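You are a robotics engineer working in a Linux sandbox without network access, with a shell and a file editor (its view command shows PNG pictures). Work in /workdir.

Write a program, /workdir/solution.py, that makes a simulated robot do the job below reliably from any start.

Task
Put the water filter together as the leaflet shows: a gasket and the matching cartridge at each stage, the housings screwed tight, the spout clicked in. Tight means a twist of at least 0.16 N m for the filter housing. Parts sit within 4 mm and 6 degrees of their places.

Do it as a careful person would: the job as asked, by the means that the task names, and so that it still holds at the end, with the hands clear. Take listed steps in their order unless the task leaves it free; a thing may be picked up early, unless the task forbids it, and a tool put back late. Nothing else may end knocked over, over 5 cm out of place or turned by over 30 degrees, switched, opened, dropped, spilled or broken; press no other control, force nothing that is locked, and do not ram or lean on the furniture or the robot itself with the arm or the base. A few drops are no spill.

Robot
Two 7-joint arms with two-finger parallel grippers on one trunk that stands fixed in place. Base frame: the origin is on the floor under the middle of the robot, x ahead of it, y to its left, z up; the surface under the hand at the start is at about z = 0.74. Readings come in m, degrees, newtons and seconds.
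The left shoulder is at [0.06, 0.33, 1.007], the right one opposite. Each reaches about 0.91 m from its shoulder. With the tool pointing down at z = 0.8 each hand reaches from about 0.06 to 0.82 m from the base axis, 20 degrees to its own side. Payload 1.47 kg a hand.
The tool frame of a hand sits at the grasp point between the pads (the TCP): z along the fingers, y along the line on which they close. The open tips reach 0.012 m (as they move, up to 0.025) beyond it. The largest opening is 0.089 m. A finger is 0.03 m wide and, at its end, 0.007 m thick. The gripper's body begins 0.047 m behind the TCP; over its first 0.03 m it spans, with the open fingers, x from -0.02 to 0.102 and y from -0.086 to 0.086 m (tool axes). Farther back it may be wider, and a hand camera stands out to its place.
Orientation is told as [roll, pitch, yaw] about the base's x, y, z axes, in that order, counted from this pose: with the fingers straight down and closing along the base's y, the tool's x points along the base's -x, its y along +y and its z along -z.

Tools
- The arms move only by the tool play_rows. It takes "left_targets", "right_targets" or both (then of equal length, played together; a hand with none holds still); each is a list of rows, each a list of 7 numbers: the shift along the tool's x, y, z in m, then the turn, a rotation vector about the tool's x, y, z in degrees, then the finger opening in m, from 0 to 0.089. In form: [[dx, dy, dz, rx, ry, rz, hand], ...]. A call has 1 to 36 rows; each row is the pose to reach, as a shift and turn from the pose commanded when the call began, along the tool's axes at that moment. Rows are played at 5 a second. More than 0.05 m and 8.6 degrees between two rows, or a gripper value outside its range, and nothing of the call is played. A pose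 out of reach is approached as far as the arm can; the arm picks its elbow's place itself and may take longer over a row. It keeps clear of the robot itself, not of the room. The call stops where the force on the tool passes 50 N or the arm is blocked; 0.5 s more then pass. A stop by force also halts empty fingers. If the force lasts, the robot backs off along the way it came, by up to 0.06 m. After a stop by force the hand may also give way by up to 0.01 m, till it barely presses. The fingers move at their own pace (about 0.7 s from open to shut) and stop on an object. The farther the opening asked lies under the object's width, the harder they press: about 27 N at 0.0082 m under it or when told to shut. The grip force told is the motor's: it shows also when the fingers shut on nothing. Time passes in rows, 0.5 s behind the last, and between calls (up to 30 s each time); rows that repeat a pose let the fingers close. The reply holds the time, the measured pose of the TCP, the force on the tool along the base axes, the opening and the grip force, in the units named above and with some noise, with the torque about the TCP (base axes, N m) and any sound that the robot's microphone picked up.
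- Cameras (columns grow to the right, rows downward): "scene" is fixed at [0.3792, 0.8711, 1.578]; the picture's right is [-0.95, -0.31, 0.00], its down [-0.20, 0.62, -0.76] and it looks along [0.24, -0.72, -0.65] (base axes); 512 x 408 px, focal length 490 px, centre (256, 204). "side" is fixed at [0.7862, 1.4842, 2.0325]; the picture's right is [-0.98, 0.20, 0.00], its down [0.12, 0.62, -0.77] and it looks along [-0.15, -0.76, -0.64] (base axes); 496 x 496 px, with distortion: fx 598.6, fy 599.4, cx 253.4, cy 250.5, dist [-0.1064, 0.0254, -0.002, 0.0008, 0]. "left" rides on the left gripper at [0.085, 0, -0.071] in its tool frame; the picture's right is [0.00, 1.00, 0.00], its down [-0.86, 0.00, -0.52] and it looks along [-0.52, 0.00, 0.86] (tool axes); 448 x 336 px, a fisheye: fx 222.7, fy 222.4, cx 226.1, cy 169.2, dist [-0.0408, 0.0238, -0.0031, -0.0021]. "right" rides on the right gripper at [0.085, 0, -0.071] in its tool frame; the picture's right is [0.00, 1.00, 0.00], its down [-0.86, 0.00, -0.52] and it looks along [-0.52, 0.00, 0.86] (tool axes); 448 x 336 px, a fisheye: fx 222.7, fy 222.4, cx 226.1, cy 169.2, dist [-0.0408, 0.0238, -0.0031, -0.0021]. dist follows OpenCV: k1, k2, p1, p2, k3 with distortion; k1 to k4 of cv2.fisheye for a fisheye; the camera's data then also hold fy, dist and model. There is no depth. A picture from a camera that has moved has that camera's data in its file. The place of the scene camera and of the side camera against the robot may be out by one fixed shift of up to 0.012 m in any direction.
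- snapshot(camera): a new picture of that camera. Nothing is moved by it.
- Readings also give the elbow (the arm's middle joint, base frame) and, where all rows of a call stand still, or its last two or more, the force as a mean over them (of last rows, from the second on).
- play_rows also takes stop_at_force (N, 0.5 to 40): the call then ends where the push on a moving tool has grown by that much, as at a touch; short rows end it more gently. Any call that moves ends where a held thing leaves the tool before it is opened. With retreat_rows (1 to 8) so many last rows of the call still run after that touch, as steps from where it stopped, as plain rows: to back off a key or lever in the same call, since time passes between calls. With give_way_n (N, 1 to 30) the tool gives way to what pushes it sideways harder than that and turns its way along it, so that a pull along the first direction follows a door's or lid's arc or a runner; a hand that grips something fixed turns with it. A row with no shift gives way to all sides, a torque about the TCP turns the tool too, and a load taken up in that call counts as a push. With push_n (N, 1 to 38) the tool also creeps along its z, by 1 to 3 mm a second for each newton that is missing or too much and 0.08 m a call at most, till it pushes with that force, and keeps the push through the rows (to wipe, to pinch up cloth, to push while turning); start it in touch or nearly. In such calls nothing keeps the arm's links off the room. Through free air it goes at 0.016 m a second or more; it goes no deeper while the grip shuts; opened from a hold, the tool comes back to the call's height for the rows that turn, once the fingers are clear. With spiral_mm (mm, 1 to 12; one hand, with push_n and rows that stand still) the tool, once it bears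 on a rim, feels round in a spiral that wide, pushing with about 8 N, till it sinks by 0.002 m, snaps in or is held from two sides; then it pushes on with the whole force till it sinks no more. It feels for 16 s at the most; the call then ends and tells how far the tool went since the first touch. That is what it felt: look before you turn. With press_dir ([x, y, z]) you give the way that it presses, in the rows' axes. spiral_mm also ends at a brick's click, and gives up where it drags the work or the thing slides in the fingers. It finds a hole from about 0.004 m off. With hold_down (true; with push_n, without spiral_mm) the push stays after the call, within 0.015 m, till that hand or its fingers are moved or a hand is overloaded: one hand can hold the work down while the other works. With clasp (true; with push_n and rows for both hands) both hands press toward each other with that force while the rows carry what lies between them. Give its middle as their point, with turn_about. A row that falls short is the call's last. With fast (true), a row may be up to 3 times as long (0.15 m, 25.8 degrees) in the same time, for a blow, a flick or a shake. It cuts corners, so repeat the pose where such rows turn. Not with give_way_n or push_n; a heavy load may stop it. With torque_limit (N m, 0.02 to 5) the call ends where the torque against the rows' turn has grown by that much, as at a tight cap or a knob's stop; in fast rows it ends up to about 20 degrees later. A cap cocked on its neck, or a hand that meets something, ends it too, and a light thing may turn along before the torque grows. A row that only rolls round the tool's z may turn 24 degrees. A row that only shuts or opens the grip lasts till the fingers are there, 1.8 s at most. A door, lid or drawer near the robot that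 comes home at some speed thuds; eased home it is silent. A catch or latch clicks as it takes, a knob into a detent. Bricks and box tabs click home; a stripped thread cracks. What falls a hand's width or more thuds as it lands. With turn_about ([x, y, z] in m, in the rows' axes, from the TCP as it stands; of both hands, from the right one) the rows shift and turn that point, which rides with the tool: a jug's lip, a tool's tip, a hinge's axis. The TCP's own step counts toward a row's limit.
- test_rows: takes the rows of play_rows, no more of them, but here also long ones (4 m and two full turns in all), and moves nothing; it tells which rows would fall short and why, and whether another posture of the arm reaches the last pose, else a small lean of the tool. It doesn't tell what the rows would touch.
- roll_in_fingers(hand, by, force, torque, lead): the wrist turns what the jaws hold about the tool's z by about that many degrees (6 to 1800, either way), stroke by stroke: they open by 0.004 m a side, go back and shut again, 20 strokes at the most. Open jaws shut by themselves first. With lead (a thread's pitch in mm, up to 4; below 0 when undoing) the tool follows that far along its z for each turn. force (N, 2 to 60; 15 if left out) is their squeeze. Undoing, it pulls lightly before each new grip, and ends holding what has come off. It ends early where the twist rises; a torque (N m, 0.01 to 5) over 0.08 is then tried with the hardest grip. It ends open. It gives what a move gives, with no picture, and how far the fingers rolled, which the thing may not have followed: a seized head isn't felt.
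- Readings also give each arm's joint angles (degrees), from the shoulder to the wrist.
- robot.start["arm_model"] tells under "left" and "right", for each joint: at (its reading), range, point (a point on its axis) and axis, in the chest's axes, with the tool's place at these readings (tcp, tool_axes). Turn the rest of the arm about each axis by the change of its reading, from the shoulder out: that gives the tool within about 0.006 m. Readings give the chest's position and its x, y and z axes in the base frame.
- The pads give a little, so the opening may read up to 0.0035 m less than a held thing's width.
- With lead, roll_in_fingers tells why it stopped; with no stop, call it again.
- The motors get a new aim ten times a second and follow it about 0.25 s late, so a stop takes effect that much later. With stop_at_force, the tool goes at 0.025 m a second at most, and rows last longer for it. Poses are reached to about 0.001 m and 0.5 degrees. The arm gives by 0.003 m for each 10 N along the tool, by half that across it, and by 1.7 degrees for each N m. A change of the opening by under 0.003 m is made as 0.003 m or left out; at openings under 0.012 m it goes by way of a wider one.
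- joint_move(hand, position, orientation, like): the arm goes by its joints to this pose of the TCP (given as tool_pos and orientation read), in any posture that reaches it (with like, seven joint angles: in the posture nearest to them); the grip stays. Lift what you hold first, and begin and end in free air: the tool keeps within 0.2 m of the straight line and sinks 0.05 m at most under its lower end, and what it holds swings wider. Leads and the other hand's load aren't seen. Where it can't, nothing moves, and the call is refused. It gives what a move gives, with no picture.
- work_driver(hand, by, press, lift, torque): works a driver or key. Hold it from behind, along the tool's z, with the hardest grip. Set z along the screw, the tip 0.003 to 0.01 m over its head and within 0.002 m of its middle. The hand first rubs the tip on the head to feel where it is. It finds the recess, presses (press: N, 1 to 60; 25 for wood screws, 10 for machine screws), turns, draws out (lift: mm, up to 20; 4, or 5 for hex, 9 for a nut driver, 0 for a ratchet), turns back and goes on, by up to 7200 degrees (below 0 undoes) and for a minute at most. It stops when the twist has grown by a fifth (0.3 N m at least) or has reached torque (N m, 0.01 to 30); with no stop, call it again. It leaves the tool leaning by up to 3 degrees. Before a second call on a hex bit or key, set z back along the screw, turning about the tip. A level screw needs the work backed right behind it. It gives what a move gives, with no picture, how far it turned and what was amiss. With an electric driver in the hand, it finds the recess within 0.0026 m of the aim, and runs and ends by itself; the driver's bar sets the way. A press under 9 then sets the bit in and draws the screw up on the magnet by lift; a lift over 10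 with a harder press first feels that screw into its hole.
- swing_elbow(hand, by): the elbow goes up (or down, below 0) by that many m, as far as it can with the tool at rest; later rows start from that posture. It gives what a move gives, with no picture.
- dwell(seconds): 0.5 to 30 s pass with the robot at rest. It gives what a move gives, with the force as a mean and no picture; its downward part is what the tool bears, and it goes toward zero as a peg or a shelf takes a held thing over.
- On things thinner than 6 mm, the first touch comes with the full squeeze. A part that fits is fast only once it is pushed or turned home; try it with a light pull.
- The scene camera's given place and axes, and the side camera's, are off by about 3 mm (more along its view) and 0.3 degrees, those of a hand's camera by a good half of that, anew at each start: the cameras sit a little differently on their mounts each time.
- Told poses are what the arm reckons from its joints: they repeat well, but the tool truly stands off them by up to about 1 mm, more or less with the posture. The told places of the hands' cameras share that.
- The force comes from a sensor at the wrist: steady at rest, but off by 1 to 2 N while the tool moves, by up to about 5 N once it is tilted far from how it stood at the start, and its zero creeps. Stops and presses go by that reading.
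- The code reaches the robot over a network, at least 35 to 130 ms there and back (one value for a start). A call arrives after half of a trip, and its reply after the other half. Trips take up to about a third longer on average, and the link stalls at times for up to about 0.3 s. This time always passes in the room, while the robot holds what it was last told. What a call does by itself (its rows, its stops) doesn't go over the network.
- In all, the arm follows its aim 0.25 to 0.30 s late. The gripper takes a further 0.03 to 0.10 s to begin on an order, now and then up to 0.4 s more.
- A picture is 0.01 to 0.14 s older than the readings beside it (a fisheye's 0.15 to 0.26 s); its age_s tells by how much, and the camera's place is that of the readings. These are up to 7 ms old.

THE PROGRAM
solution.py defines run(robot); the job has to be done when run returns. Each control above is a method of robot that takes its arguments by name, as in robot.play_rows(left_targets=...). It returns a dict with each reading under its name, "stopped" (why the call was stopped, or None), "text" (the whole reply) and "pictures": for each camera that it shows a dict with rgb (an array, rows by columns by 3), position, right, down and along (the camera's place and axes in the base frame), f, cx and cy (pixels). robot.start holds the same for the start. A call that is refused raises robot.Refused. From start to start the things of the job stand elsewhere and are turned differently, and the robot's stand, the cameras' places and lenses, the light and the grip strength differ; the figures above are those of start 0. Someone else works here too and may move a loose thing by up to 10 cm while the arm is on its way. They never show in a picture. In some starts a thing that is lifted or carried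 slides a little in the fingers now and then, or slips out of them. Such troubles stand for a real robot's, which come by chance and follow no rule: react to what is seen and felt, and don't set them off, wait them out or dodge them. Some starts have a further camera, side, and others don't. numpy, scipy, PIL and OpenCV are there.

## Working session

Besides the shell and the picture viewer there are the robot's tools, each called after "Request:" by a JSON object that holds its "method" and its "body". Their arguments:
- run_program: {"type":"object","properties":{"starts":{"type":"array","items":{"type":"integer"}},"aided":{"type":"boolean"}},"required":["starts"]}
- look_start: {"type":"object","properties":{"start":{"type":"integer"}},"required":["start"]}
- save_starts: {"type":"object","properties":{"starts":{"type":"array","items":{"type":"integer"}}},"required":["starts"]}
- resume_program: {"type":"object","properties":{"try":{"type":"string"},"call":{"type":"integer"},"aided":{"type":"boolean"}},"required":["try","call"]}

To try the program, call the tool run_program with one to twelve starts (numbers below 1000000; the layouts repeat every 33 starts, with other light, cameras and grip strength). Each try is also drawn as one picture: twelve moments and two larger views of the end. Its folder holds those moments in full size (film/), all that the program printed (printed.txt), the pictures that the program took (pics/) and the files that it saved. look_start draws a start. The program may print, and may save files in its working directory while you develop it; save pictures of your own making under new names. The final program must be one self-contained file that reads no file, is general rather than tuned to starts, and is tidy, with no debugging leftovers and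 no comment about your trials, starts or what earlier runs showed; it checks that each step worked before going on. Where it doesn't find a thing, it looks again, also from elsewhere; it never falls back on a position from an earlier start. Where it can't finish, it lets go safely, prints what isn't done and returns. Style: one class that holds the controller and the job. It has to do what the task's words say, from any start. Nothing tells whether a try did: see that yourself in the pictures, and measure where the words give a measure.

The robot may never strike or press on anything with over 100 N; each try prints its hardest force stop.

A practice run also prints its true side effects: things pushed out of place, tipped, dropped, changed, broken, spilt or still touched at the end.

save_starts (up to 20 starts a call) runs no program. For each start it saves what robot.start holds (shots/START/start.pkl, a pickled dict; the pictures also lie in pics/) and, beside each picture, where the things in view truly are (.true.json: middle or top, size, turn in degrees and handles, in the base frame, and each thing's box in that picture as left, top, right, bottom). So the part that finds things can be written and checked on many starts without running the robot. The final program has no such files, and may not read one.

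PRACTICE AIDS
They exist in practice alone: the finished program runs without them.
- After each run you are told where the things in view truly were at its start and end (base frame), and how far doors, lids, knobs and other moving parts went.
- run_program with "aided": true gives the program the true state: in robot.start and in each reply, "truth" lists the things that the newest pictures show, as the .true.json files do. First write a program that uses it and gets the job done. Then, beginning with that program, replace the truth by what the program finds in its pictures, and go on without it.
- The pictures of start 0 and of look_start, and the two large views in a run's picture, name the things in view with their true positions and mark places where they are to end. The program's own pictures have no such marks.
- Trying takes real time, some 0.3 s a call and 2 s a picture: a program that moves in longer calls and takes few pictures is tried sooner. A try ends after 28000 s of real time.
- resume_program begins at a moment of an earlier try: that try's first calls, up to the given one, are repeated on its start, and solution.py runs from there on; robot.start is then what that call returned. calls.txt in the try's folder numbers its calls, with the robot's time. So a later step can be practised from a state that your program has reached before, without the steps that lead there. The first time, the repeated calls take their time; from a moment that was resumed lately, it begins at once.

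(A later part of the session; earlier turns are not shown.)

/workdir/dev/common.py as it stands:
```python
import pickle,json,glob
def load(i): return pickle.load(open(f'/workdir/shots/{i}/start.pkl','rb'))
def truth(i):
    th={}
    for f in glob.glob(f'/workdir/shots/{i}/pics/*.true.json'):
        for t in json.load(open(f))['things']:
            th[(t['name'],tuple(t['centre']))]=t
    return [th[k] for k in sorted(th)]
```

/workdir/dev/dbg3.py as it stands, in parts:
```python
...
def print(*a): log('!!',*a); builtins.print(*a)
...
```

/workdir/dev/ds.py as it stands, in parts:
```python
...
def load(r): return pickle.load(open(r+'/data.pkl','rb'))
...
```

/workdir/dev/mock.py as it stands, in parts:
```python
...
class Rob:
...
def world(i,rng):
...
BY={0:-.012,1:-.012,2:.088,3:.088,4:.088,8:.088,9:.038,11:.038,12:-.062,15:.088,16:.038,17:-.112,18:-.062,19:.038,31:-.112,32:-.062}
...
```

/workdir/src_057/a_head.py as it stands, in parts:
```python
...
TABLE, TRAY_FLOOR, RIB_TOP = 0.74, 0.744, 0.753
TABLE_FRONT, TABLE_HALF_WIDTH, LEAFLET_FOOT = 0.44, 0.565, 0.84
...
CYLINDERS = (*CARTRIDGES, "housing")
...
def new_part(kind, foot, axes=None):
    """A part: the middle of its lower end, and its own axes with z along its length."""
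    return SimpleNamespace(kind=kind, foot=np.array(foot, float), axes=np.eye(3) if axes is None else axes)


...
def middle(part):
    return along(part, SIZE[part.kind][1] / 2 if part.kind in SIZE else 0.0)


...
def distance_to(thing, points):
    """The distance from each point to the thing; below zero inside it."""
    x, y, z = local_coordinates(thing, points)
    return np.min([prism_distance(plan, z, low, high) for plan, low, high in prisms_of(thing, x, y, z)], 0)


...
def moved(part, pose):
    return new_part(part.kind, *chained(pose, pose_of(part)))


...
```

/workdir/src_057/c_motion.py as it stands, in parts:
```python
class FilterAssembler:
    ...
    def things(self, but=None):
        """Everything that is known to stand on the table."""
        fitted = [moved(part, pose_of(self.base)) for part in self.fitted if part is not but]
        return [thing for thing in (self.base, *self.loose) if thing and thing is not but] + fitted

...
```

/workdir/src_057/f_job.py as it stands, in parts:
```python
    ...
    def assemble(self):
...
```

```bash
cd /workdir; ls runs | tail -20; cat dev/dbg3.py; head -c 1500 runs/057_start340/log.txt; cat dev/mock.py | head -80
```

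```text
051_start323
051_start325
052_start325
053_start325
054_start325
055_start325
056_start325
057_start335
057_start336
057_start337
057_start338
057_start339
057_start340
057_start341
057_start342
057_start343
057_start344
057_start345
057_start358
058_start339


import pickle, builtins, time, traceback, re
def log(*a):
    with open('log.txt','a') as f: builtins.print(*a,file=f)
np.set_printoptions(precision=1,suppress=True,linewidth=200)
def mm(v): return '['+' '.join('%.1f'%(1000*x) for x in np.atleast_1d(v))+']'
def print(*a): log('!!',*a); builtins.print(*a)
class Dbg(FilterAssembler):
    def __init__(s,robot):
        super().__init__(robot); s.views=[]; s.tag=''; s.truth=[]; s.ncall=0; s.tv=0; s.states={}; s.nc=0
    def t(s): return '%d/%d'%(s.readings['time_s'],s.ncall)
    def squeeze(s,h): return s.readings[h+'_finger_force']
    def J(s,h): return 'J'+str([int(j) for j in s.joints(h)])
    def command(s,name,**k):
        r=super().command(name,**k); s.ncall+=1
        if name=='snapshot':
            s.truth=r.get('truth') or []; h=k['camera']
            p=dict(r['pictures'][h]); p['rgb']=cv2.imencode('.png',p['rgb'])[1]
            s.views.append(dict(tag=s.tag,hand=h,pic=p,pose=s.pose(h),gap=s.gap(h),truth=s.truth,mount=s.mounting[h].copy(),load=s.load[h] and vars(s.load[h]).copy(),oload=s.load[other(h)] and vars(s.held(other(h))).copy(),opose=s.pose(other(h)),ogap=s.gap(other(h)),things=[vars(t).copy() for t in s.things()],t=s.t()))
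        heard=[l for l in r['text'].split('\n') if l.startswith('heard') or 'leant' in l or 'touch' in l and 'stopped' not in l]
        if heard: log('  ',s.t(),name,heard)
        if r['stopped'] and 'changed by as much' not in r['stopped']: log('  ',s.t(),name,'STOP',r['stopped'][:160])
        if name=='roll_in_fingers': log('  ',s.t(),'rolled',r['fingers rolled'],r['strokes'],mm(s.pose(k['hand'])[0]))
        if 'spiral_mm' in k: log('  ',s.t(),'FEEL')
        return r
    def err(s,part):
        T=[t for t in s.truth if part.kind in t['name']]
        if not T: return 'tilt %.1f'%lean_of(part)
        c=middle(part)
        if part.kind=='spout': c=c-0.028*part.axes[:,0]
        t=min(T,key=lambda t:np.linalg.norm(np.array(t['centre'])-c)); e=c-t['centre']
        if part.kind in('base','tray'): e[2]=0
        return 'err %s tilt %.1f/%s'%(mm(e),lean_of(part),t['tilt'])+(' yaw %.1f/%s'%(bearing(part.axes[:,0]),t['yaw']+90) if part.kind in('base','tray','spout') else '')
    def borne_out(s,part,views,others,**k):
        ok=super().borne_out(part,views,others,**k)
        if views:
            ev=evidence(part,views,others)
            if ok or len(views)<3 or ev[1]>0.25: log('    ','v%d'%(len(s.views)-1),part.kind,'OK' if ok else 'NO',len(views),'ev %.2f %.2f %.2f'%ev,'sc %.2f'%(ev[1]+ev[2]/2),mm(middle(part)),s.err(part))
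        return ok
    def arm_can(s,hand,poses):
        ok=super().arm_can(hand,poses); s.ncall+=1; s.nc+=not ok
        return ok
    def travel(s,hand,p,frame,**k):
        s.nc=0; ok=super().travel(hand,p,frame,**k)
        if not ok or s.nc: log('  ',s.t(),'travel ok' if ok else 'TRAVEL FAILED',hand,mm(p),frame[:,2],'tw %d lag %.1f cannot %d'%(s.twist(hand,p,frame),s.lag(hand),s.nc),s.J(hand))
        return ok
    def straighten(s,hand):
        a=s.J(hand); super().straighten(hand); log('  ',s.t(),'STRAIGHTEN',hand,a,s.J(hand))
    def swing_to(s,hand,p,frame):
        if not s.tag.startswith('survey'): log('  ',s.t(),'SWING from',hand,s.J(hand),mm(s.pose(hand)[0]),s.pose(hand)[1][:,2])
        return super().swing_to(hand,p,frame)
    def attempt(s,step,*a):
        s.tag=step.__name__+str(a); log(s.t(),s.tag,'cpu %d'%time.process_time())
        s.states[s.ncall]=pickle.dumps({k:v for k,v in vars(s).items() if k not in('robot','views','states','readings','truth','steps')})
        return super().attempt(step,*a)
    def close_on(s,hand,kind,p,frame):
        try: super().close_on(hand,kind,p,frame)
        finally: log('  ',s.t(),'grip',hand,kind,'lean %d twist %d'%(angle_between(frame[:,2],-UP),s.twist(hand,p,frame)),'gap',s.gap(hand),s.squeeze(hand),'miss',mm(s.pose(hand)[0]-p),'Fz',s.readings[hand+'_wrist_force'][2])
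    def lower(s,hand,z,*a,**k):
        r=super().lower(hand,z,*a,**k); log('  ',s.t(),'lower to',mm(z),'got',mm(s.held(hand).foot),'F',s.readings[hand+'_wrist_force'],'gap',s.gap(hand),s.squeeze(hand),'lean %d twist %d'%(angle_between(s.aim[hand][1][:,2],-UP),s.twist_now(hand))); return r
    def inspect_load(s,hand):
        a=s.load[hand]; r=super().inspect_load(hand); b=s.load[hand]
        log('     in hand change',r,mm(b.foot-a.foot),np.degrees(Rotation.from_matrix(b.axes@a.axes.T).as_rotvec())); return r
    def fit_load(s,hand,view,slides,swings,play):
        l,sc=super().fit_load(hand,view,slides,swings,play); p=moved(l,s.pose(hand)); log('       fit_load v%d'%(len(s.views)-1),len(slides),len(swings),'score %.2f'%sc,s.err(p)); return l,sc
    def set_down(s,hand):
        log('  ',s.t(),'SET DOWN'); return super().set_down(hand)
    def scan(s,*a,**k):
        log('  ',s.t(),'scan',a,k); return super().scan(*a,**k)
def go(s,f):
    t0=time.time()
    try: f()
    except Exception: log(traceback.format_exc()); builtins.print('CRASHED')
    finally: log(s.t(),'real %d'%(time.time()-t0)); pickle.dump(s.views,open('views.pkl','wb')); pickle.dump(s.states,open('states.pkl','wb'))
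def run(robot):
    s=Dbg(robot); go(s,s.assemble)
0/0 survey() cpu 0
     v0 base OK 1 ev 0.98 0.98 0.98 sc 1.47 [645.3 -10.7 740.0] tilt 0.0
     v0 base OK 1 ev 0.98 0.98 0.98 sc 1.47 [645.3 -10.7 740.0] tilt 0.0
     v0 base OK 1 ev 0.98 0.98 0.98 sc 1.47 [645.3 -10.7 740.0] tilt 0.0
     v0 base OK 1 ev 0.98 0.98 0.98 sc 1.47 [645.4 -11.3 740.0] tilt 0.0
     v0 base OK 1 ev 0.98 0.65 0.63 sc 0.97 [645.6 19.2 740.0] tilt 0.0
     v5 base OK 6 ev 0.98 1.00 0.99 sc 1.49 [645.2 -12.0 740.0] tilt 0.0
   32/19 scan (-0.35, (15, 55, 95), 0.34, 0.7) {}
     v9 base OK 1 ev 0.98 0.98 0.97 sc 1.46 [645.5 -15.3 740.0] tilt 0.0
     v9 base OK 1 ev 0.98 0.98 0.97 sc 1.46 [645.5 -15.4 740.0] tilt 0.0
     v9 base OK 1 ev 0.98 0.98 0.97 sc 1.46 [645.5 -15.3 740.0] tilt 0.0
     v9 base OK 1 ev 0.98 0.98 0.97 sc 1.46 [645.4 -15.4 740.0] tilt 0.0
     v9 base OK 1 ev 0.98 0.65 0.64 sc 0.98 [645.6 8.0 740.0] tilt 0.0
     v9 base OK 1 ev 0.98 0.65 0.63 sc 0.97 [645.9 -40.8 740.0] tilt 0.0
     v14 base OK 6 ev 0.98 0.99 0.92 sc 1.45 [644.7 -13.1 740.0] tilt 0.0
   72/47 scan (0.35, (15, 55, 95), 0.34, 0.7) {}
     v17 tray OK 3 ev 0.99 0.87 0.81 sc 1.28 [704.4 324.2 740.0] tilt 0.0
     v17 tray OK 3 ev 0.99 0.68 0.60 sc 0.98 [719.7 -335.6 740.0] tilt 0.0
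     v17 housing OK 3 ev 0.99 0.75 0.52 sc 1.01 [738.8 -427.0 804.5] tilt 0.0
     v17 housing OK 3 ev 0.99 0.76 0.52 sc 1.02 [757.0 -349.5 804.5] tilt 0.0
     v17 housing OK 3 ev 0.99 0.73 0.56 sc 1.01 [759.1 -251.9 804.5] tilt 0.0
     v17 gasket OK 3 ev 0.99 0.79 0.99 sc 1.29 [657.import sys,time,glob; sys.path.insert(0,'/workdir/dev')
import common
exec(''.join(open(f).read() for f in sorted(glob.glob('/workdir/src/[a-f]_*.py'))))
np.set_printoptions(precision=3,suppress=True,linewidth=220)
def wrapped(a): return (a+180)%360-180
class Rob:
    class Refused(Exception): pass
    def __init__(s,st):
        s.start={k:v for k,v in st.items() if k!='pictures'}; s.r=dict(s.start); s.t=0
    def test_rows(s,**k): return {'text':'ok'}
    def play_rows(s,**k):
        h='left' if 'left_targets' in k else 'right'; R=np.array(k[h+'_targets']); assert len(R)<=36
        d=np.diff(np.vstack([np.zeros(7),R]),axis=0); assert np.linalg.norm(d[:,:3],axis=1).max()<0.05
        rot=Rotation.from_rotvec(np.vstack([np.zeros(3),R[:,3:6]]),degrees=True); assert np.degrees((rot[:-1].inv()*rot[1:]).magnitude()).max()<8.6
        c=s.c; p,F=c.pose(h); tw=c.twist_now(h)
        for row in R:
            q=p+F@row[:3]; G=F@Rotation.from_rotvec(row[3:6],degrees=True).as_matrix(); tw+=wrapped(c.twist(h,q,G)-tw)
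        s.set(h,q,G,tw); s.t+=0.2*len(R)+0.8
        g=R[-1,6]; w={v[1]:v[2] for v in OPENINGS.values()}; s.r[h+'_finger_gap']=0.054 if g==0.0335 and abs(q[0]-0.645)<0.02 and q[2]<0.825 and c.load[h] and abs(q[1]-c.table_middle)<0.14 else w.get(g,g); s.r[h+'_finger_force']=(3 if g==0.0335 else 20)*(g in w)
        return dict(s.r,stopped=None,text='',time_s=s.t,heard='snap')
    def set(s,h,q,G,tw):
        s.r[h+'_tool_pos']=q; s.r[h+'_orientation']=Rotation.from_matrix(G@FINGERS_DOWN).as_euler('xyz',degrees=True); s.r[h+'_joint angles']=[0,0,0,90,0,65,(tw-180)*(1 if h=='left' else -1)]
    def roll_in_fingers(s,**k): s.t+=80; return dict(s.r,stopped='the twist at the wrist rose to the torque asked for',text='',**{'fingers rolled':1080})
class M(FilterAssembler):
    def look(s,h): return 1
    def check_base(s,h): return [1]
    def touch(s,h,level):
        s.shift(h,(level-s.held(h).foot[2])*UP); return 0.
    def locate(s,p,v): return True
    def inspect_load(s,h): return True
    def load_has_shifted(s,h,v): return False
    def seen_at(s,k,y,v): return s.seat(k,y)
    def sits(s,p,y): return True
    def survey(s): s.cartridges=list(CARTRIDGES)
    def lower(s,h,z,*a,**k):
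        kind=s.load[h].kind; return super().lower(h,max(z,TABLE if z<TABLE else HEIGHTS[kind][1]),*a,**k)
    def close_on(s,h,kind,p,F):
        s.out.append('%s%s:%d'%('W' if kind==WALL else kind[0],h[0].upper(),angle_between(F[:,2],-UP))); super().close_on(h,kind,p,F)
    def set_down(s,h): s.out.append('RELAY(%d)'%angle_between(s.load[h].axes[:,2],-UP)); super().set_down(h)
    def travel(s,h,p,F,**k):
        ok=super().travel(h,p,F,**k)
        if not ok: s.out.append('x')
        return ok
def world(i,rng):
    T=common.truth(i); out=[]
    for t in T:
        n=t['name']; c=np.array(t['centre'],float); k=next((k for k in SIZE if k in n),None)
        if k=='spout':
            p=new_part(k,at_height(c,0.743)+0.031*heading(t['yaw']+90),turn(UP,t['yaw']+90)@turn([0,-1,0],2)); ax=turn(UP,t['yaw']+90); out+=[p,new_part('tray',p.foot-ax@SPOUT_HOLDER,ax)]
        elif k=='gasket': out.append(new_part(k,at_height(c,RIB_TOP),turn(UP,t['yaw']+90)))
        elif k and t['tilt']<45: out.append(new_part(k,at_height(c,TRAY_FLOOR)))
        elif k: out.append(('L',k,c,t['yaw']))
    G=[p for p in out if getattr(p,'kind','')=='gasket']; m=np.mean([g.foot for g in G],0); out.append(new_part('tray',at_height(m,TABLE)+G[0].axes@[0.038,0,0],G[0].axes))
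    P=[p for p in out if not isinstance(p,tuple)]
    for _,k,c,yaw in [p for p in out if isinstance(p,tuple)]:
        for _ in range(500):
            ax=turn(UP,rng.uniform(0,360) if len(sys.argv)>2 else yaw)@turn([0,-1,0],90); p=new_part(k,c-ax[:,2]*0.0605,ax); sp=part_spheres(p)
            if len(sys.argv)<3 or all((distance_to(q,sp[:,:3])-sp[:,3]).min()>(-0.003 if q.kind=='tray' else 0.003) for q in P): break
        P.append(p)
    return P
BY={0:-.012,1:-.012,2:.088,3:.088,4:.088,8:.088,9:.038,11:.038,12:-.062,15:.088,16:.038,17:-.112,18:-.062,19:.038,31:-.112,32:-.062}
if __name__=='__main__':
  for i in eval(sys.argv[1]):
    rng=np.random.default_rng(i+1000*int(sys.argv[2]) if len(sys.argv)>2 else i)
    r=Rob(common.load(i)); c=M(r); r.c=c; c.out=[]; c.loose=world(i,rng); c.table_middle=BY.get(i,-.012); c.base=new_part('base',[.645,c.table_middle,TABLE])
    L=[round(bearing(p.axes[:,2])) for p in c.loose if lean_of(p)>45]
    t=time.process_time()
    try: c.assemble()
    except RuntimeError as e: c.out.append('FAIL '+str(e))
    print(i,L,'t %d cpu %d'%(r.t,time.process_time()-t),*c.out,flush=True)
```

```bash
cd /workdir; cat src/d_seeing.py
```

```text
    # ------------------------------------------------------------------ seeing

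    def look(self, hand):
        picture = self.command("snapshot", camera=hand)["pictures"][hand]
        view = new_view(picture, self.pose(hand), self.gap(hand))
        remount(view, self.mounting[hand])
        return view

    def look_from(self, hand, p, frame):
        """The view from this pose in a list, which is empty if the hand can't get there."""
        self.park(other(hand))
        return [self.look(hand)] if self.travel(hand, self.drawn_in(hand, p, frame[:, 2]), frame) else []

    def look_at(self, hand, target, yaw, distance, steepness):
        """Looks at the target from `steepness` above the level, clear of the fingers."""
        frame = tool_frame(yaw, max(0.0, 70 - steepness))
        eye = target + distance * (np.sin(np.radians(steepness)) * UP - np.cos(np.radians(steepness)) * heading(yaw))
        return self.look_from(hand, eye - frame @ CAMERA_PLACE, frame)

    def occluders(self, part):
        return self.things(part) + [self.held(hand) for hand in HANDS if self.load[hand]]

    def borne_out(self, part, views, others, searching=False):
        """Whether the views prove the part. More is asked in a search than in a look at where it should be."""
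        if not views:
            return False
        if not searching:
            return score_of(part, views, others) > PROOF[part.kind][2]
        (share, edges, contrast), (least_edges, least_contrast, _) = evidence(part, views, others), PROOF[part.kind]
        is_unmistakable = part.kind == "housing" and edges > 0.66
        return share > 0.15 and (is_unmistakable or edges > least_edges and contrast > least_contrast)

    def known(self, kind):
        return [thing for thing in self.loose if thing.kind == kind]

    def forget(self, part):
        self.loose = [thing for thing in self.loose if thing is not part]

    def tray_under(self, p):
        return next((tray for tray in self.known("tray") if distance_to(tray, at_height(p, TABLE)) < 0.001), None)

    def floor_under(self, points):
        """The height of the table, or of the base or tray on it, under each point."""
        return TABLE + np.max([high * (plan < 0) for thing in (self.base, *self.known("tray"))
                               for plan, _, high in prisms_of(thing, *local_coordinates(thing, points))], 0)

    def rest(self, part):
        """Lets a ring, or a round part that seems about upright, come to rest on what is under it."""
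        tray, level = self.tray_under(part.foot), lean_of(part) < 6
        square = tray.axes if tray else np.eye(3)
        if level:
            part.foot, part.axes = at_height(middle(part), part.foot[2]), square
        rim = part.foot + 0.9 * SIZE[part.kind][0] * heading(np.arange(0, 360, 5.0)) @ part.axes.T
        floor = self.floor_under(rim)
        if part.kind == "gasket":
            part.axes = turn_between(UP, part.axes[:, 2]) @ square
            part.foot[2] += max((rise for rise in floor - rim[:, 2] if abs(rise) < 0.005), default=0.0)
        elif level:
            part.foot[2] = min((floor.min(), RIB_TOP if tray else BOSS_TOP), key=lambda z: abs(z - part.foot[2]))

    def locate(self, part, views):
        """Fits a resting thing to the views, and tells whether it is really there."""
        others, in_holder = self.occluders(part), part.kind == "spout" and lean_of(part) < 25
        if part.kind in ("base", "tray"):
            refine(part, views, (0.004, 0.004, 0, 0, 0, 2), (6, 3, 2, 2), others)
        elif in_holder and lean_of(part) < 6:
            refine(part, views, (0.002, 0.002, 0.0005, 1, 1, 3), (3, 2, 2), others)
        else:
            if len(views) > 1:
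                if part.kind == "gasket":
                    rings = [part] + [new_part("gasket", part.foot, turn(way, 13)) for way in heading(ALL_ROUND[::4])]
                    part.foot, part.axes = pose_of(best_fit(rings, views, (0.005, 0.005, 0.004, 6, 6, 1), others))
                for _ in range(1 + (lean_of(part) > 45)):
                    refine(part, views, (0.005, 0.005, 0.003, 4, 4, 6), others=others)
                self.rest(part)
            refine(part, views, (0.003, 0.003, 0.0002, 0, 0, 3 * (lean_of(part) > 45)), others=others)
        return self.borne_out(part, views, others, searching=len(views) > 1 and not in_holder)

    def crowds(self, part):
        """Whether the thing would lie where another one is, on the table's edge or in the leaflet."""
        if part.kind == "tray":
            return any(distance_to(thing, part.foot) < 0.05 for thing in (self.base, *self.known("tray")))
        spheres, centre, brink = part_spheres(part), middle(part), TABLE_FRONT + 0.027 - 0.022 * abs(part.axes[0, 2])
        if not brink < centre[0] < LEAFLET_FOOT - 0.014 or spheres[:, 0].max() > LEAFLET_FOOT + 0.004:
            return True
        return any(np.linalg.norm(middle(thing) - centre) < 0.02
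                   or (distance_to(thing, spheres[:, :3]) - spheres[:, 3]).min() < -0.004
                   for thing in self.things() if thing.kind != "tray")

    def rests_well(self, part):
        """Whether a cartridge or housing is neither sunk in nor in the air; one that lies needs two supports."""
        spheres = part_spheres(part)
        gaps = self.room(spheres[:, :3]) - spheres[:, 3]
        halves = np.array_split(gaps, 2 if lean_of(part) > 45 else 1)
        return gaps.min() > -0.012 and all(half.min() < 0.008 for half in halves)

    def is_plausible(self, part):
        return not self.crowds(part) and (part.kind not in CYLINDERS or self.rests_well(part))

    def candidates(self, kind, scans):
        """Where a thing of this kind may be, each with the views that show the place."""
        if kind == "spout":
            for tray, (views, low, high) in product(self.known("tray"), scans):
                if (low < tray.foot[:2]).all() and (tray.foot[:2] < high).all():
                    yield best_fit(spouts_in_holder(tray), views, (0.002, 0.002, 0.004, 3, 3, 8), self.things()), views
        found = [(score, part, views) for views, low, high in scans for score, part in guesses(kind, views, low, high)]
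        tried = []
        for _, part, views in sorted(found, key=lambda entry: -entry[0])[:300]:
            is_new = all(np.linalg.norm(middle(part) - p) > 0.008 for p in tried)
            if is_new and len(tried) < 12 and self.is_plausible(part):
                tried.append(middle(part))
                yield part, views

    def sort_ends(self, housing, views):
        """A lying housing as it really lies. Its white ends look much alike, so one may be taken for the other."""
        length = SIZE["housing"][1]
        in_line = [new_part("housing", along(housing, way * (length - 0.016)), housing.axes) for way in (1, -1)]
        in_line = [part for part in in_line if self.locate(part, views) and self.is_plausible(part)]
        housing = best_fit([housing, *in_line], views, np.zeros(6), self.things())
        if has_cap_at_foot(housing, views, self.things()):
            housing = new_part("housing", along(housing, length), housing.axes * [1, -1, -1])
            self.locate(housing, views)
        return housing

    def take_stock(self, scans):
        """Checks the known things against the scans, and looks in them for the missing ones."""
        for thing, (views, low, high) in product(list(self.loose), scans):
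            if (low < thing.foot[:2]).all() and (thing.foot[:2] < high).all() and not self.locate(thing, views):
                self.forget(thing)
        for kind in COUNT:
            for part, views in self.candidates(kind, scans) if self.missing(kind) else ():
                if self.locate(part, views) and self.is_plausible(part):
                    self.loose.append(self.sort_ends(part, views) if is_lying_housing(part) else part)
                if not self.missing(kind):
                    break

    def missing(self, kind):
        accounted_for = self.loose + self.fitted + [load for load in self.load.values() if load]
        return COUNT[kind] - sum(thing.kind == kind for thing in accounted_for)

    def scan(self, offset, yaws, distance, ahead):
        """Views of one part of the table from several sides, and the corners of that part."""
        y = self.table_middle + offset
        hand = "left" if y > 0 else "right"
        centre = np.array([ahead if offset else ahead - 0.08, y, 0.77])
        views = [view for yaw in yaws for view in self.look_at(hand, centre, side_of(hand) * yaw, distance, 62)]
        if len(views) < 2:
            raise RuntimeError("the table can't be looked over")
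        return views, np.array([TABLE_FRONT + 0.005, y - 0.2]), np.array([LEAFLET_FOOT + 0.02, y + 0.2])

    def search(self, kind, near):
        """Looks over the table, first round `near`, till all things of this kind are found.

        Each search begins from other sides than the one before.
        """
        offsets = sorted((-0.35, 0, 0.35), key=lambda offset: abs(self.table_middle + offset - near[1]))
        self.viewpoints = self.viewpoints[::-1]
        for viewpoints, offset in product(self.viewpoints[::-1], offsets):
            if self.missing(kind):
                self.take_stock([self.scan(offset, *viewpoints)])
        if not self.known(kind):
            raise RuntimeError(f"no {kind} is to be found")

    def find_base(self, hand):
        side = side_of(hand)
        for y, yaw in ((0.1, 0), (0.2, -20), (0.0, 20)):
            views = self.look_from(hand, np.array([0.48, side * y, 1.03]), tool_frame(side * yaw, 12))
            bases = [new_part("base", *pose_of(self.base))] if self.base else []
            bases += [base for _, base in guesses("base", views, (0.5, -0.25), (0.8, 0.25))[:5]] if views else []
            others = self.occluders(self.base)
            for base in bases:
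                refine(base, views, (0.01, 0.01, 0, 0, 0, 3), (8, 5, 3, 2), others)
            bases = [base for base in bases if self.borne_out(base, views, others, searching=True)]
            if bases:
                self.base = max(bases, key=lambda base: score_of(base, views, others))
                return views
        raise RuntimeError("the filter's base is not to be found")

    def check_base(self, hand):
        """Fits the base anew to what this hand sees of it, which also takes out most of the arm's own error."""
        views = [self.look(hand)]
        if evidence(self.base, views, self.occluders(self.base))[0] > 0.2 and not self.locate(self.base, views):
            self.find_base(hand)
            raise RuntimeError("the base is not where it was")
        return views

    def fit_load(self, hand, views, slides, swings, play):
        """The best fit of the load to the views, among these slides and swings in the fingers, and its score."""
        (p, frame), others = self.pose(hand), self.things()
        pads, across = p + 0.012 * frame[:, 2], frame[:, 1]
        parts = [moved(self.load[hand], (pads + swung @ (p - pads - slide * UP), swung @ frame))
                 for slide, swung in product(slides, [turn(across, swing) for swing in swings])]
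        sideways = unit(np.cross(across, parts[0].axes[:, 2]))
        part = best_fit(parts, views, (0.0025, 0.0007, play, 0.7, 2.5, 0.5), others,
                        np.c_[sideways, across, np.cross(sideways, across)])
        return moved(part, inverse((p, frame))), score_of(part, views, others)

    def load_has_shifted(self, hand, views):
        """Whether the load has plainly slid or swung in the fingers; if so, it is known anew."""
        score = self.fit_load(hand, views, [0], [0], 0.001)[1]
        if score < PROOF[self.load[hand].kind][2] + 0.1:
            load, better = self.fit_load(hand, views, np.arange(-0.006, 0.031, 0.006), range(-40, 41, 5), 0.003)
            if better > max(score + 0.25, PROOF[load.kind][2]):
                self.load[hand] = load
                return True
        return False

    def inspect_load(self, hand):
        """Finds how the load really sits in the fingers. Tells whether that is about as it was.

        The fingers hide the spout, and the palm a part that is held by its side: the other hand looks at those too.
        """
        load, views = self.load[hand], [self.look(hand)]
        if load.kind == "spout" or angle_between(load.axes[:, 2], -UP) > 35:
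            for view in self.look_at(other(hand), middle(self.held(hand)), 58 * side_of(hand), 0.32, 30):
                mask_gripper(view, self.pose(hand), self.gap(hand))
                views.append(view)
            self.park(other(hand))
        shifted = load.kind != "gasket" and self.load_has_shifted(hand, views)
        if load.kind == "gasket":
            fitted, score = self.fit_load(hand, views, (0, 0.005, -0.005), (0, -6, 6, -14, 14), 0.003)
        elif len(views) > 1:
            fitted, score = self.fit_load(hand, views, (0, -0.006, 0.006, -0.012, 0.012), (0, -3, 3, -7, 7), 0.003)
        else:
            fitted, score = self.fit_load(hand, views, [0], [0], 0.0005)
        if score > PROOF[load.kind][2]:
            self.load[hand] = fitted
        return not shifted

    def calibrate(self, hand):
        """Finds the base, and how the camera really sits on the hand, by turning the hand over the base."""
        views = self.find_base(hand)
        self.table_middle = self.base.foot[1]
        side = side_of(hand)
        p = np.array([self.base.foot[0] - 0.025, self.table_middle + side * 0.05, 0.925])
        frames = [tool_frame(bearing(p - SHOULDER[hand]) + 180 + side * twist) for twist in range(160, -161, -80)]
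        views += self.look_from(hand, p, frames[0])
        views += [self.look(hand) for frame in frames[1:] if self.swing_to(hand, p, frame)]
        spread = (0.01, 0.01, 0.0007, 0.2, 0.2, 3)
        self.mounting[hand] += refine(self.base, views, spread, (8, 5, 3, 2, 2), camera_spread=1)
        self.base = new_part("base", at_height(self.base.foot, TABLE), turn(UP, bearing(self.base.axes[:, 0])))
        if len(views) < 4 or not self.borne_out(self.base, views, (), searching=True):
            raise RuntimeError(f"the {hand} camera doesn't agree with its hand")

    def read_labels(self):
        """The cartridge that each stage takes, by the coloured marks on the base's front, or else as on the leaflet."""
        marks = np.array([[self.on_base(stage + y, z, -BASE_HALF[0]) for y in (0.029, 0.033) for z in (0.756, 0.76)]
                          for stage in STAGES])
        for hand, yaw in (("left", 0), ("left", -20), ("right", 15)):
            for view in self.look_at(hand, marks.mean((0, 1)), yaw, 0.22, 40):
                pixels = project(view, marks)
                light, blue = (sample(image, pixels).mean(1) for image in (view.rgb.max(-1), view.maps["blue"]))
                darkest = np.argmin(light + 255 * (blue == blue.max()))
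                if blue.max() > 0.5 and light[darkest] < 0.6 * light.max():
                    return [{darkest: "carbon", blue.argmax(): "mineral"}.get(i, "sediment") for i in range(3)]
        return CARTRIDGES

    def survey(self):
        scans = []
        for hand, offset in (("right", -0.35), ("left", 0.35)):
            self.calibrate(hand)
            scans.append(self.scan(offset, *VIEWPOINTS[0]))
        self.take_stock(scans)
        self.cartridges = self.read_labels()
```

```bash
cd /workdir; cat dev/mk2.sh; cat > dev/q36.py <<'EOF'
import sys; sys.argv=[sys.argv[0]]+sys.argv[1:]
src=open('/workdir/dev/mock.py').read().split("if __name__")[0]
ARG=sys.argv[1]; sys.argv=sys.argv[:2]
exec(src)
import matplotlib; matplotlib.use('Agg')
EOF
python3 -c "import matplotlib; print(matplotlib.__version__)"; ls shots | tr '\n' ' '
```

```text
#!/bin/bash
cd /workdir/dev; (python3 -W ignore mock.py "list($1)[::2]" $2 > /tmp/m0a.txt & python3 -W ignore mock.py "list($1)[1::2]" $2 > /tmp/m0b.txt; wait); cat /tmp/m0a.txt /tmp/m0b.txt | grep -v "put together" | cut -c1-220
0 1 10 11 12 13 14 15 16 17 18 19 2 20 21 22 23 24 25 26 27 28 29 3 30 31 32 4 5 6 7 8 9 Traceback (most recent call last):
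  File "<string>", line 1, in <module>
    import matplotlib; print(matplotlib.__version__)
    ^^^^^^^^^^^^^^^^^
ModuleNotFoundError: No module named 'matplotlib'
```

```bash
cd /workdir; cat > dev/q36.py <<'EOF'
import sys,warnings; warnings.simplefilter('ignore')
ARG=sys.argv[1]; OUT=sys.argv[2]; sys.argv=sys.argv[:2]
exec(open('/workdir/dev/mock.py').read().split("if __name__")[0])
class P(M):
    def follow(s,h,poses,**k):
        if s.load[h] and s.load[h].kind in CYLINDERS:
            s.tr.append((s.load[h].kind,np.array([moved(s.load[h],q).foot for q in [s.aim[h]]+list(poses)])))
        return super().follow(h,poses,**k)
tiles=[]; allrows=[]
for i in eval(ARG):
    rng=np.random.default_rng(i); r=Rob(common.load(i)); c=P(r); r.c=c; c.out=[]; c.tr=[]; c.loose=world(i,rng); c.table_middle=BY.get(i,-.012); c.base=new_part('base',[.645,c.table_middle,TABLE])
    im=np.full((330,760,3),255,np.uint8); px=lambda p:(int(380-(p[1]-c.table_middle)*700),int(320-(p[0]-0.43)*700))
    Y,X=np.meshgrid(c.table_middle+(380-np.arange(760))/700,0.43+(320-np.arange(330))/700)
    for t in c.things():
        d=distance_to(t,np.stack([X,Y,0*X+(0.742 if t.kind in('tray','base') else middle(t)[2])],-1)); im[d<0]=(220,220,220) if t.kind in('tray','base') else (150,150,150)
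    cv2.line(im,px([TABLE_FRONT,1]),px([TABLE_FRONT,-1]),(0,0,0))
    import io,contextlib
    with contextlib.redirect_stdout(io.StringIO()): c.assemble()
    for k,T in c.tr:
        for a,b in zip(T,T[1:]):
            h=b[2]-TABLE; col=(0,160,0) if h<0.025 else (0,160,255) if h<0.05 else (0,0,255) if h<0.1 else (200,0,200)
            cv2.line(im,px(a),px(b),col,1+(k=='housing')); allrows.append((k=='housing',b[0],h,np.linalg.norm((b-a)[:2]),b[1]-c.table_middle))
    cv2.putText(im,'%d t%d'%(i,r.t),(5,15),0,0.5,(0,0,0)); tiles.append(im); print(i,'t %d'%r.t,*c.out)
cv2.imwrite(OUT,np.vstack([np.hstack(tiles[j:j+2]) for j in range(0,len(tiles),2)]))
A=np.array(allrows,float); n=len(tiles)
for name,m in (('cart',A[:,0]==0),('hous',A[:,0]==1)):
    B=A[m]; print(name,'rows/start',len(B)/n,'path',B[:,3].sum()/n)
    for lo,hi in ((0,.53),(.53,.56),(.56,.6),(.6,1)):
        mm=(B[:,1]>=lo)&(B[:,1]<hi); print('  x',lo,hi,'rows',[int(((B[mm,2]>=a)&(B[mm,2]<b)).sum()/n) for a,b in ((-1,.025),(.025,.05),(.05,.1),(.1,1))],'path',[round(B[mm][(B[mm,2]>=a)&(B[mm,2]<b),3].sum()/n,2) for a,b in ((-1,.025),(.025,.05),(.05,.1),(.1,1))])
EOF
time python3 dev/q36.py "[9,0,2,17,12,31]" view/v1.png
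```

```text
Traceback (most recent call last):
  File "/workdir/dev/q36.py", line 18, in <module>
    with contextlib.redirect_stdout(io.StringIO()): c.assemble()
                                                    ~~~~~~~~~~^^
  File "<string>", line 1646, in assemble
  File "<string>", line 1620, in attempt
  File "<string>", line 1582, in fit_housing
  File "<string>", line 1472, in fit
  File "<string>", line 1430, in bring
  File "<string>", line 1321, in fetch
  File "<string>", line 1321, in <genexpr>
  File "<string>", line 1278, in approach
  File "<string>", line 603, in has_cap_at_foot
  File "<string>", line 603, in <genexpr>
  File "<string>", line 590, in ribbing
AttributeError: 'int' object has no attribute 'eye'

real	0m11.355s
user	0m11.254s
sys	0m0.164s
```

View /workdir/view/v1.png

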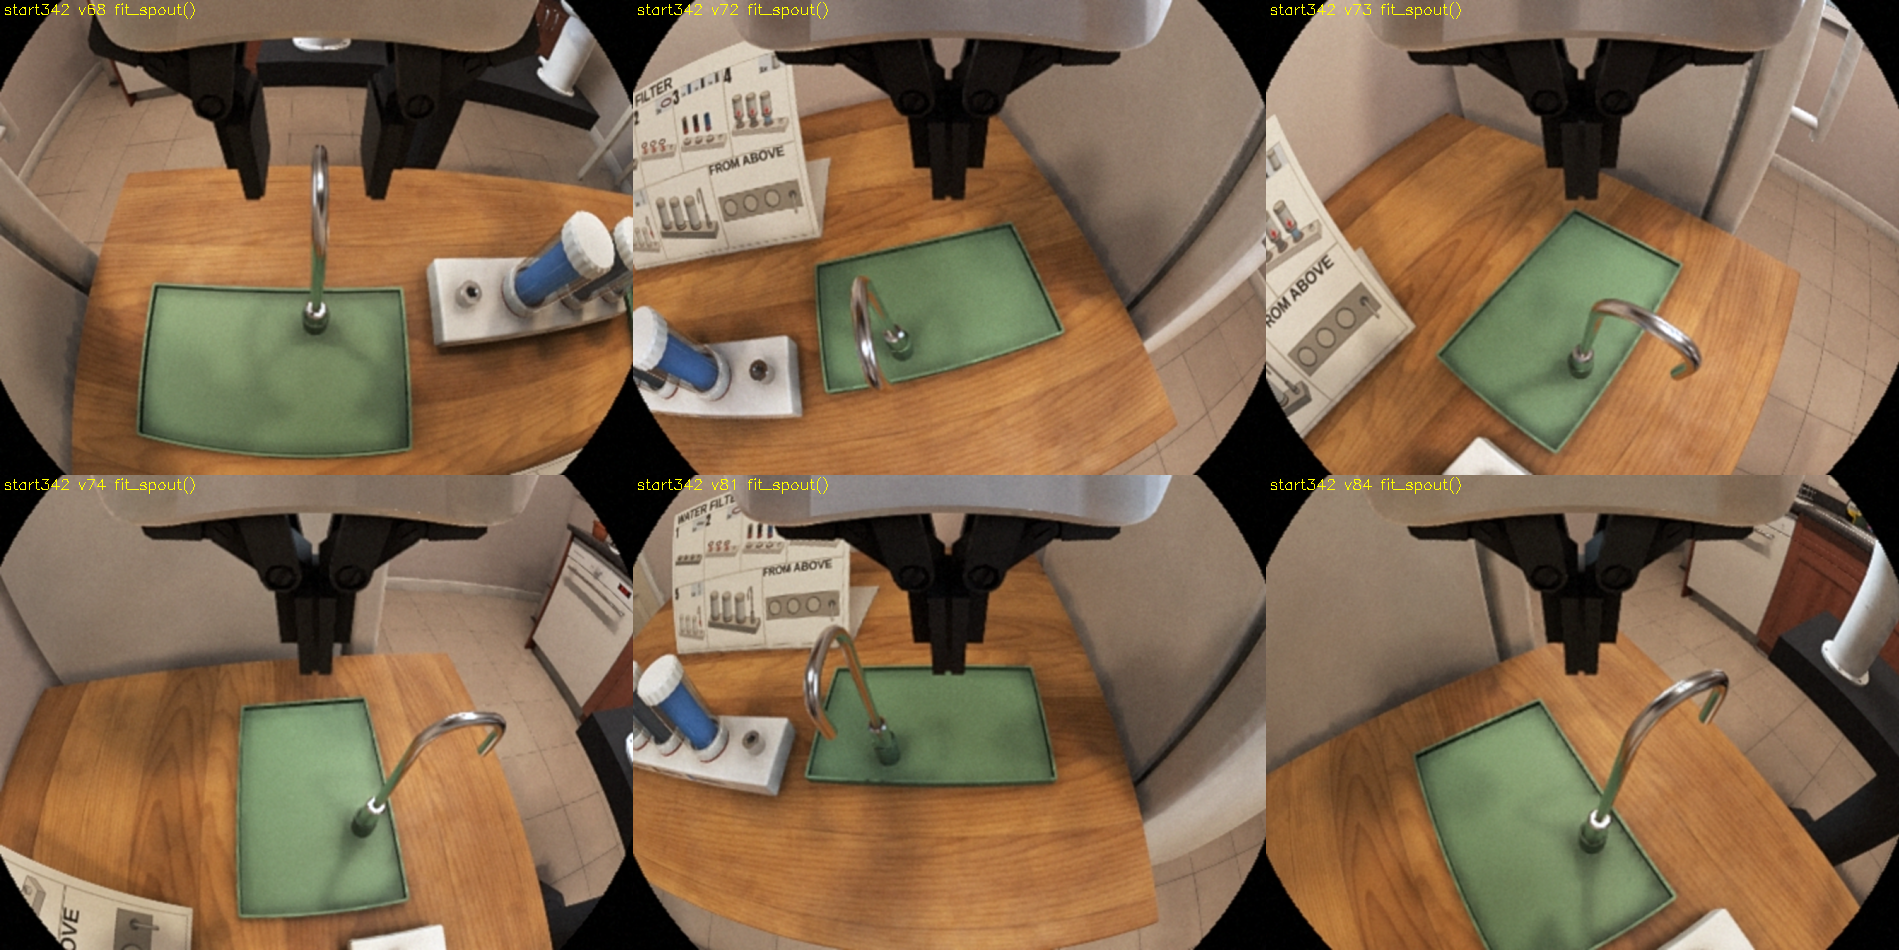

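```bash
cd /workdir; sed -i 's/^def wrapped(a)/def has_cap_at_foot(*a): return False\ndef wrapped(a)/' dev/mock.py; time python3 dev/q36.py "[9,0,2,17,12,31]" view/v1.png
```

```text
9 t 690 gL:0 gL:0 gL:0 mL:10 cL:0 sL:10 hR:25 hL:0 hR:18 hL:0 hR:0 RELAY(89) hR:10 hR:0 sR:2
0 t 675 gL:4 gL:0 gL:0 mL:10 cL:10 sL:10 hR:18 hL:0 hR:10 hL:0 hR:0 hR:0 sR:2
2 t 722 gL:0 gL:0 gL:0 mL:10 cL:0 sL:0 hR:0 RELAY(0) hL:0 hL:0 hR:18 hL:0 hR:0 RELAY(89) hL:0 hL:0 sR:2
17 t 650 gL:16 gL:4 gL:0 mL:18 cL:10 sL:0 hR:10 hL:0 hR:0 hR:0 hR:10 hR:0 sR:2
12 t 653 gL:8 gL:0 gL:0 mL:18 cL:0 sL:0 hR:10 hL:0 hR:0 hR:0 hR:0 x hR:0 sR:2
31 t 692 gL:16 gL:4 gL:0 mL:18 cL:10 sL:0 hR:10 hL:0 hR:0 x hR:0 hR:15 RELAY(75) hR:0 hR:0 sR:2
cart rows/start 212.0 path 1.9810658832922357
  x 0 0.53 rows [18, 50, 0, 0] path [np.float64(0.0), np.float64(1.01), np.float64(0.0), np.float64(0.0)]
  x 0.53 0.56 rows [0, 6, 0, 0] path [np.float64(0.0), np.float64(0.16), np.float64(0.0), np.float64(0.0)]
  x 0.56 0.6 rows [0, 12, 9, 0] path [np.float64(0.0), np.float64(0.23), np.float64(0.0), np.float64(0.0)]
  x 0.6 1 rows [9, 29, 78, 0] path [np.float64(0.0), np.float64(0.42), np.float64(0.16), np.float64(0.0)]
hous rows/start 306.5 path 2.222091093361375
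  x 0 0.53 rows [28, 32, 20, 8] path [np.float64(0.01), np.float64(0.5), np.float64(0.34), np.float64(0.11)]
  x 0.53 0.56 rows [0, 4, 6, 1] path [np.float64(0.0), np.float64(0.1), np.float64(0.09), np.float64(0.03)]
  x 0.56 0.6 rows [0, 9, 6, 13] path [np.float64(0.0), np.float64(0.15), np.float64(0.06), np.float64(0.07)]
  x 0.6 1 rows [7, 28, 64, 75] path [np.float64(0.0), np.float64(0.23), np.float64(0.24), np.float64(0.27)]
real	0m59.026s
user	0m58.666s
sys	0m0.502s
```

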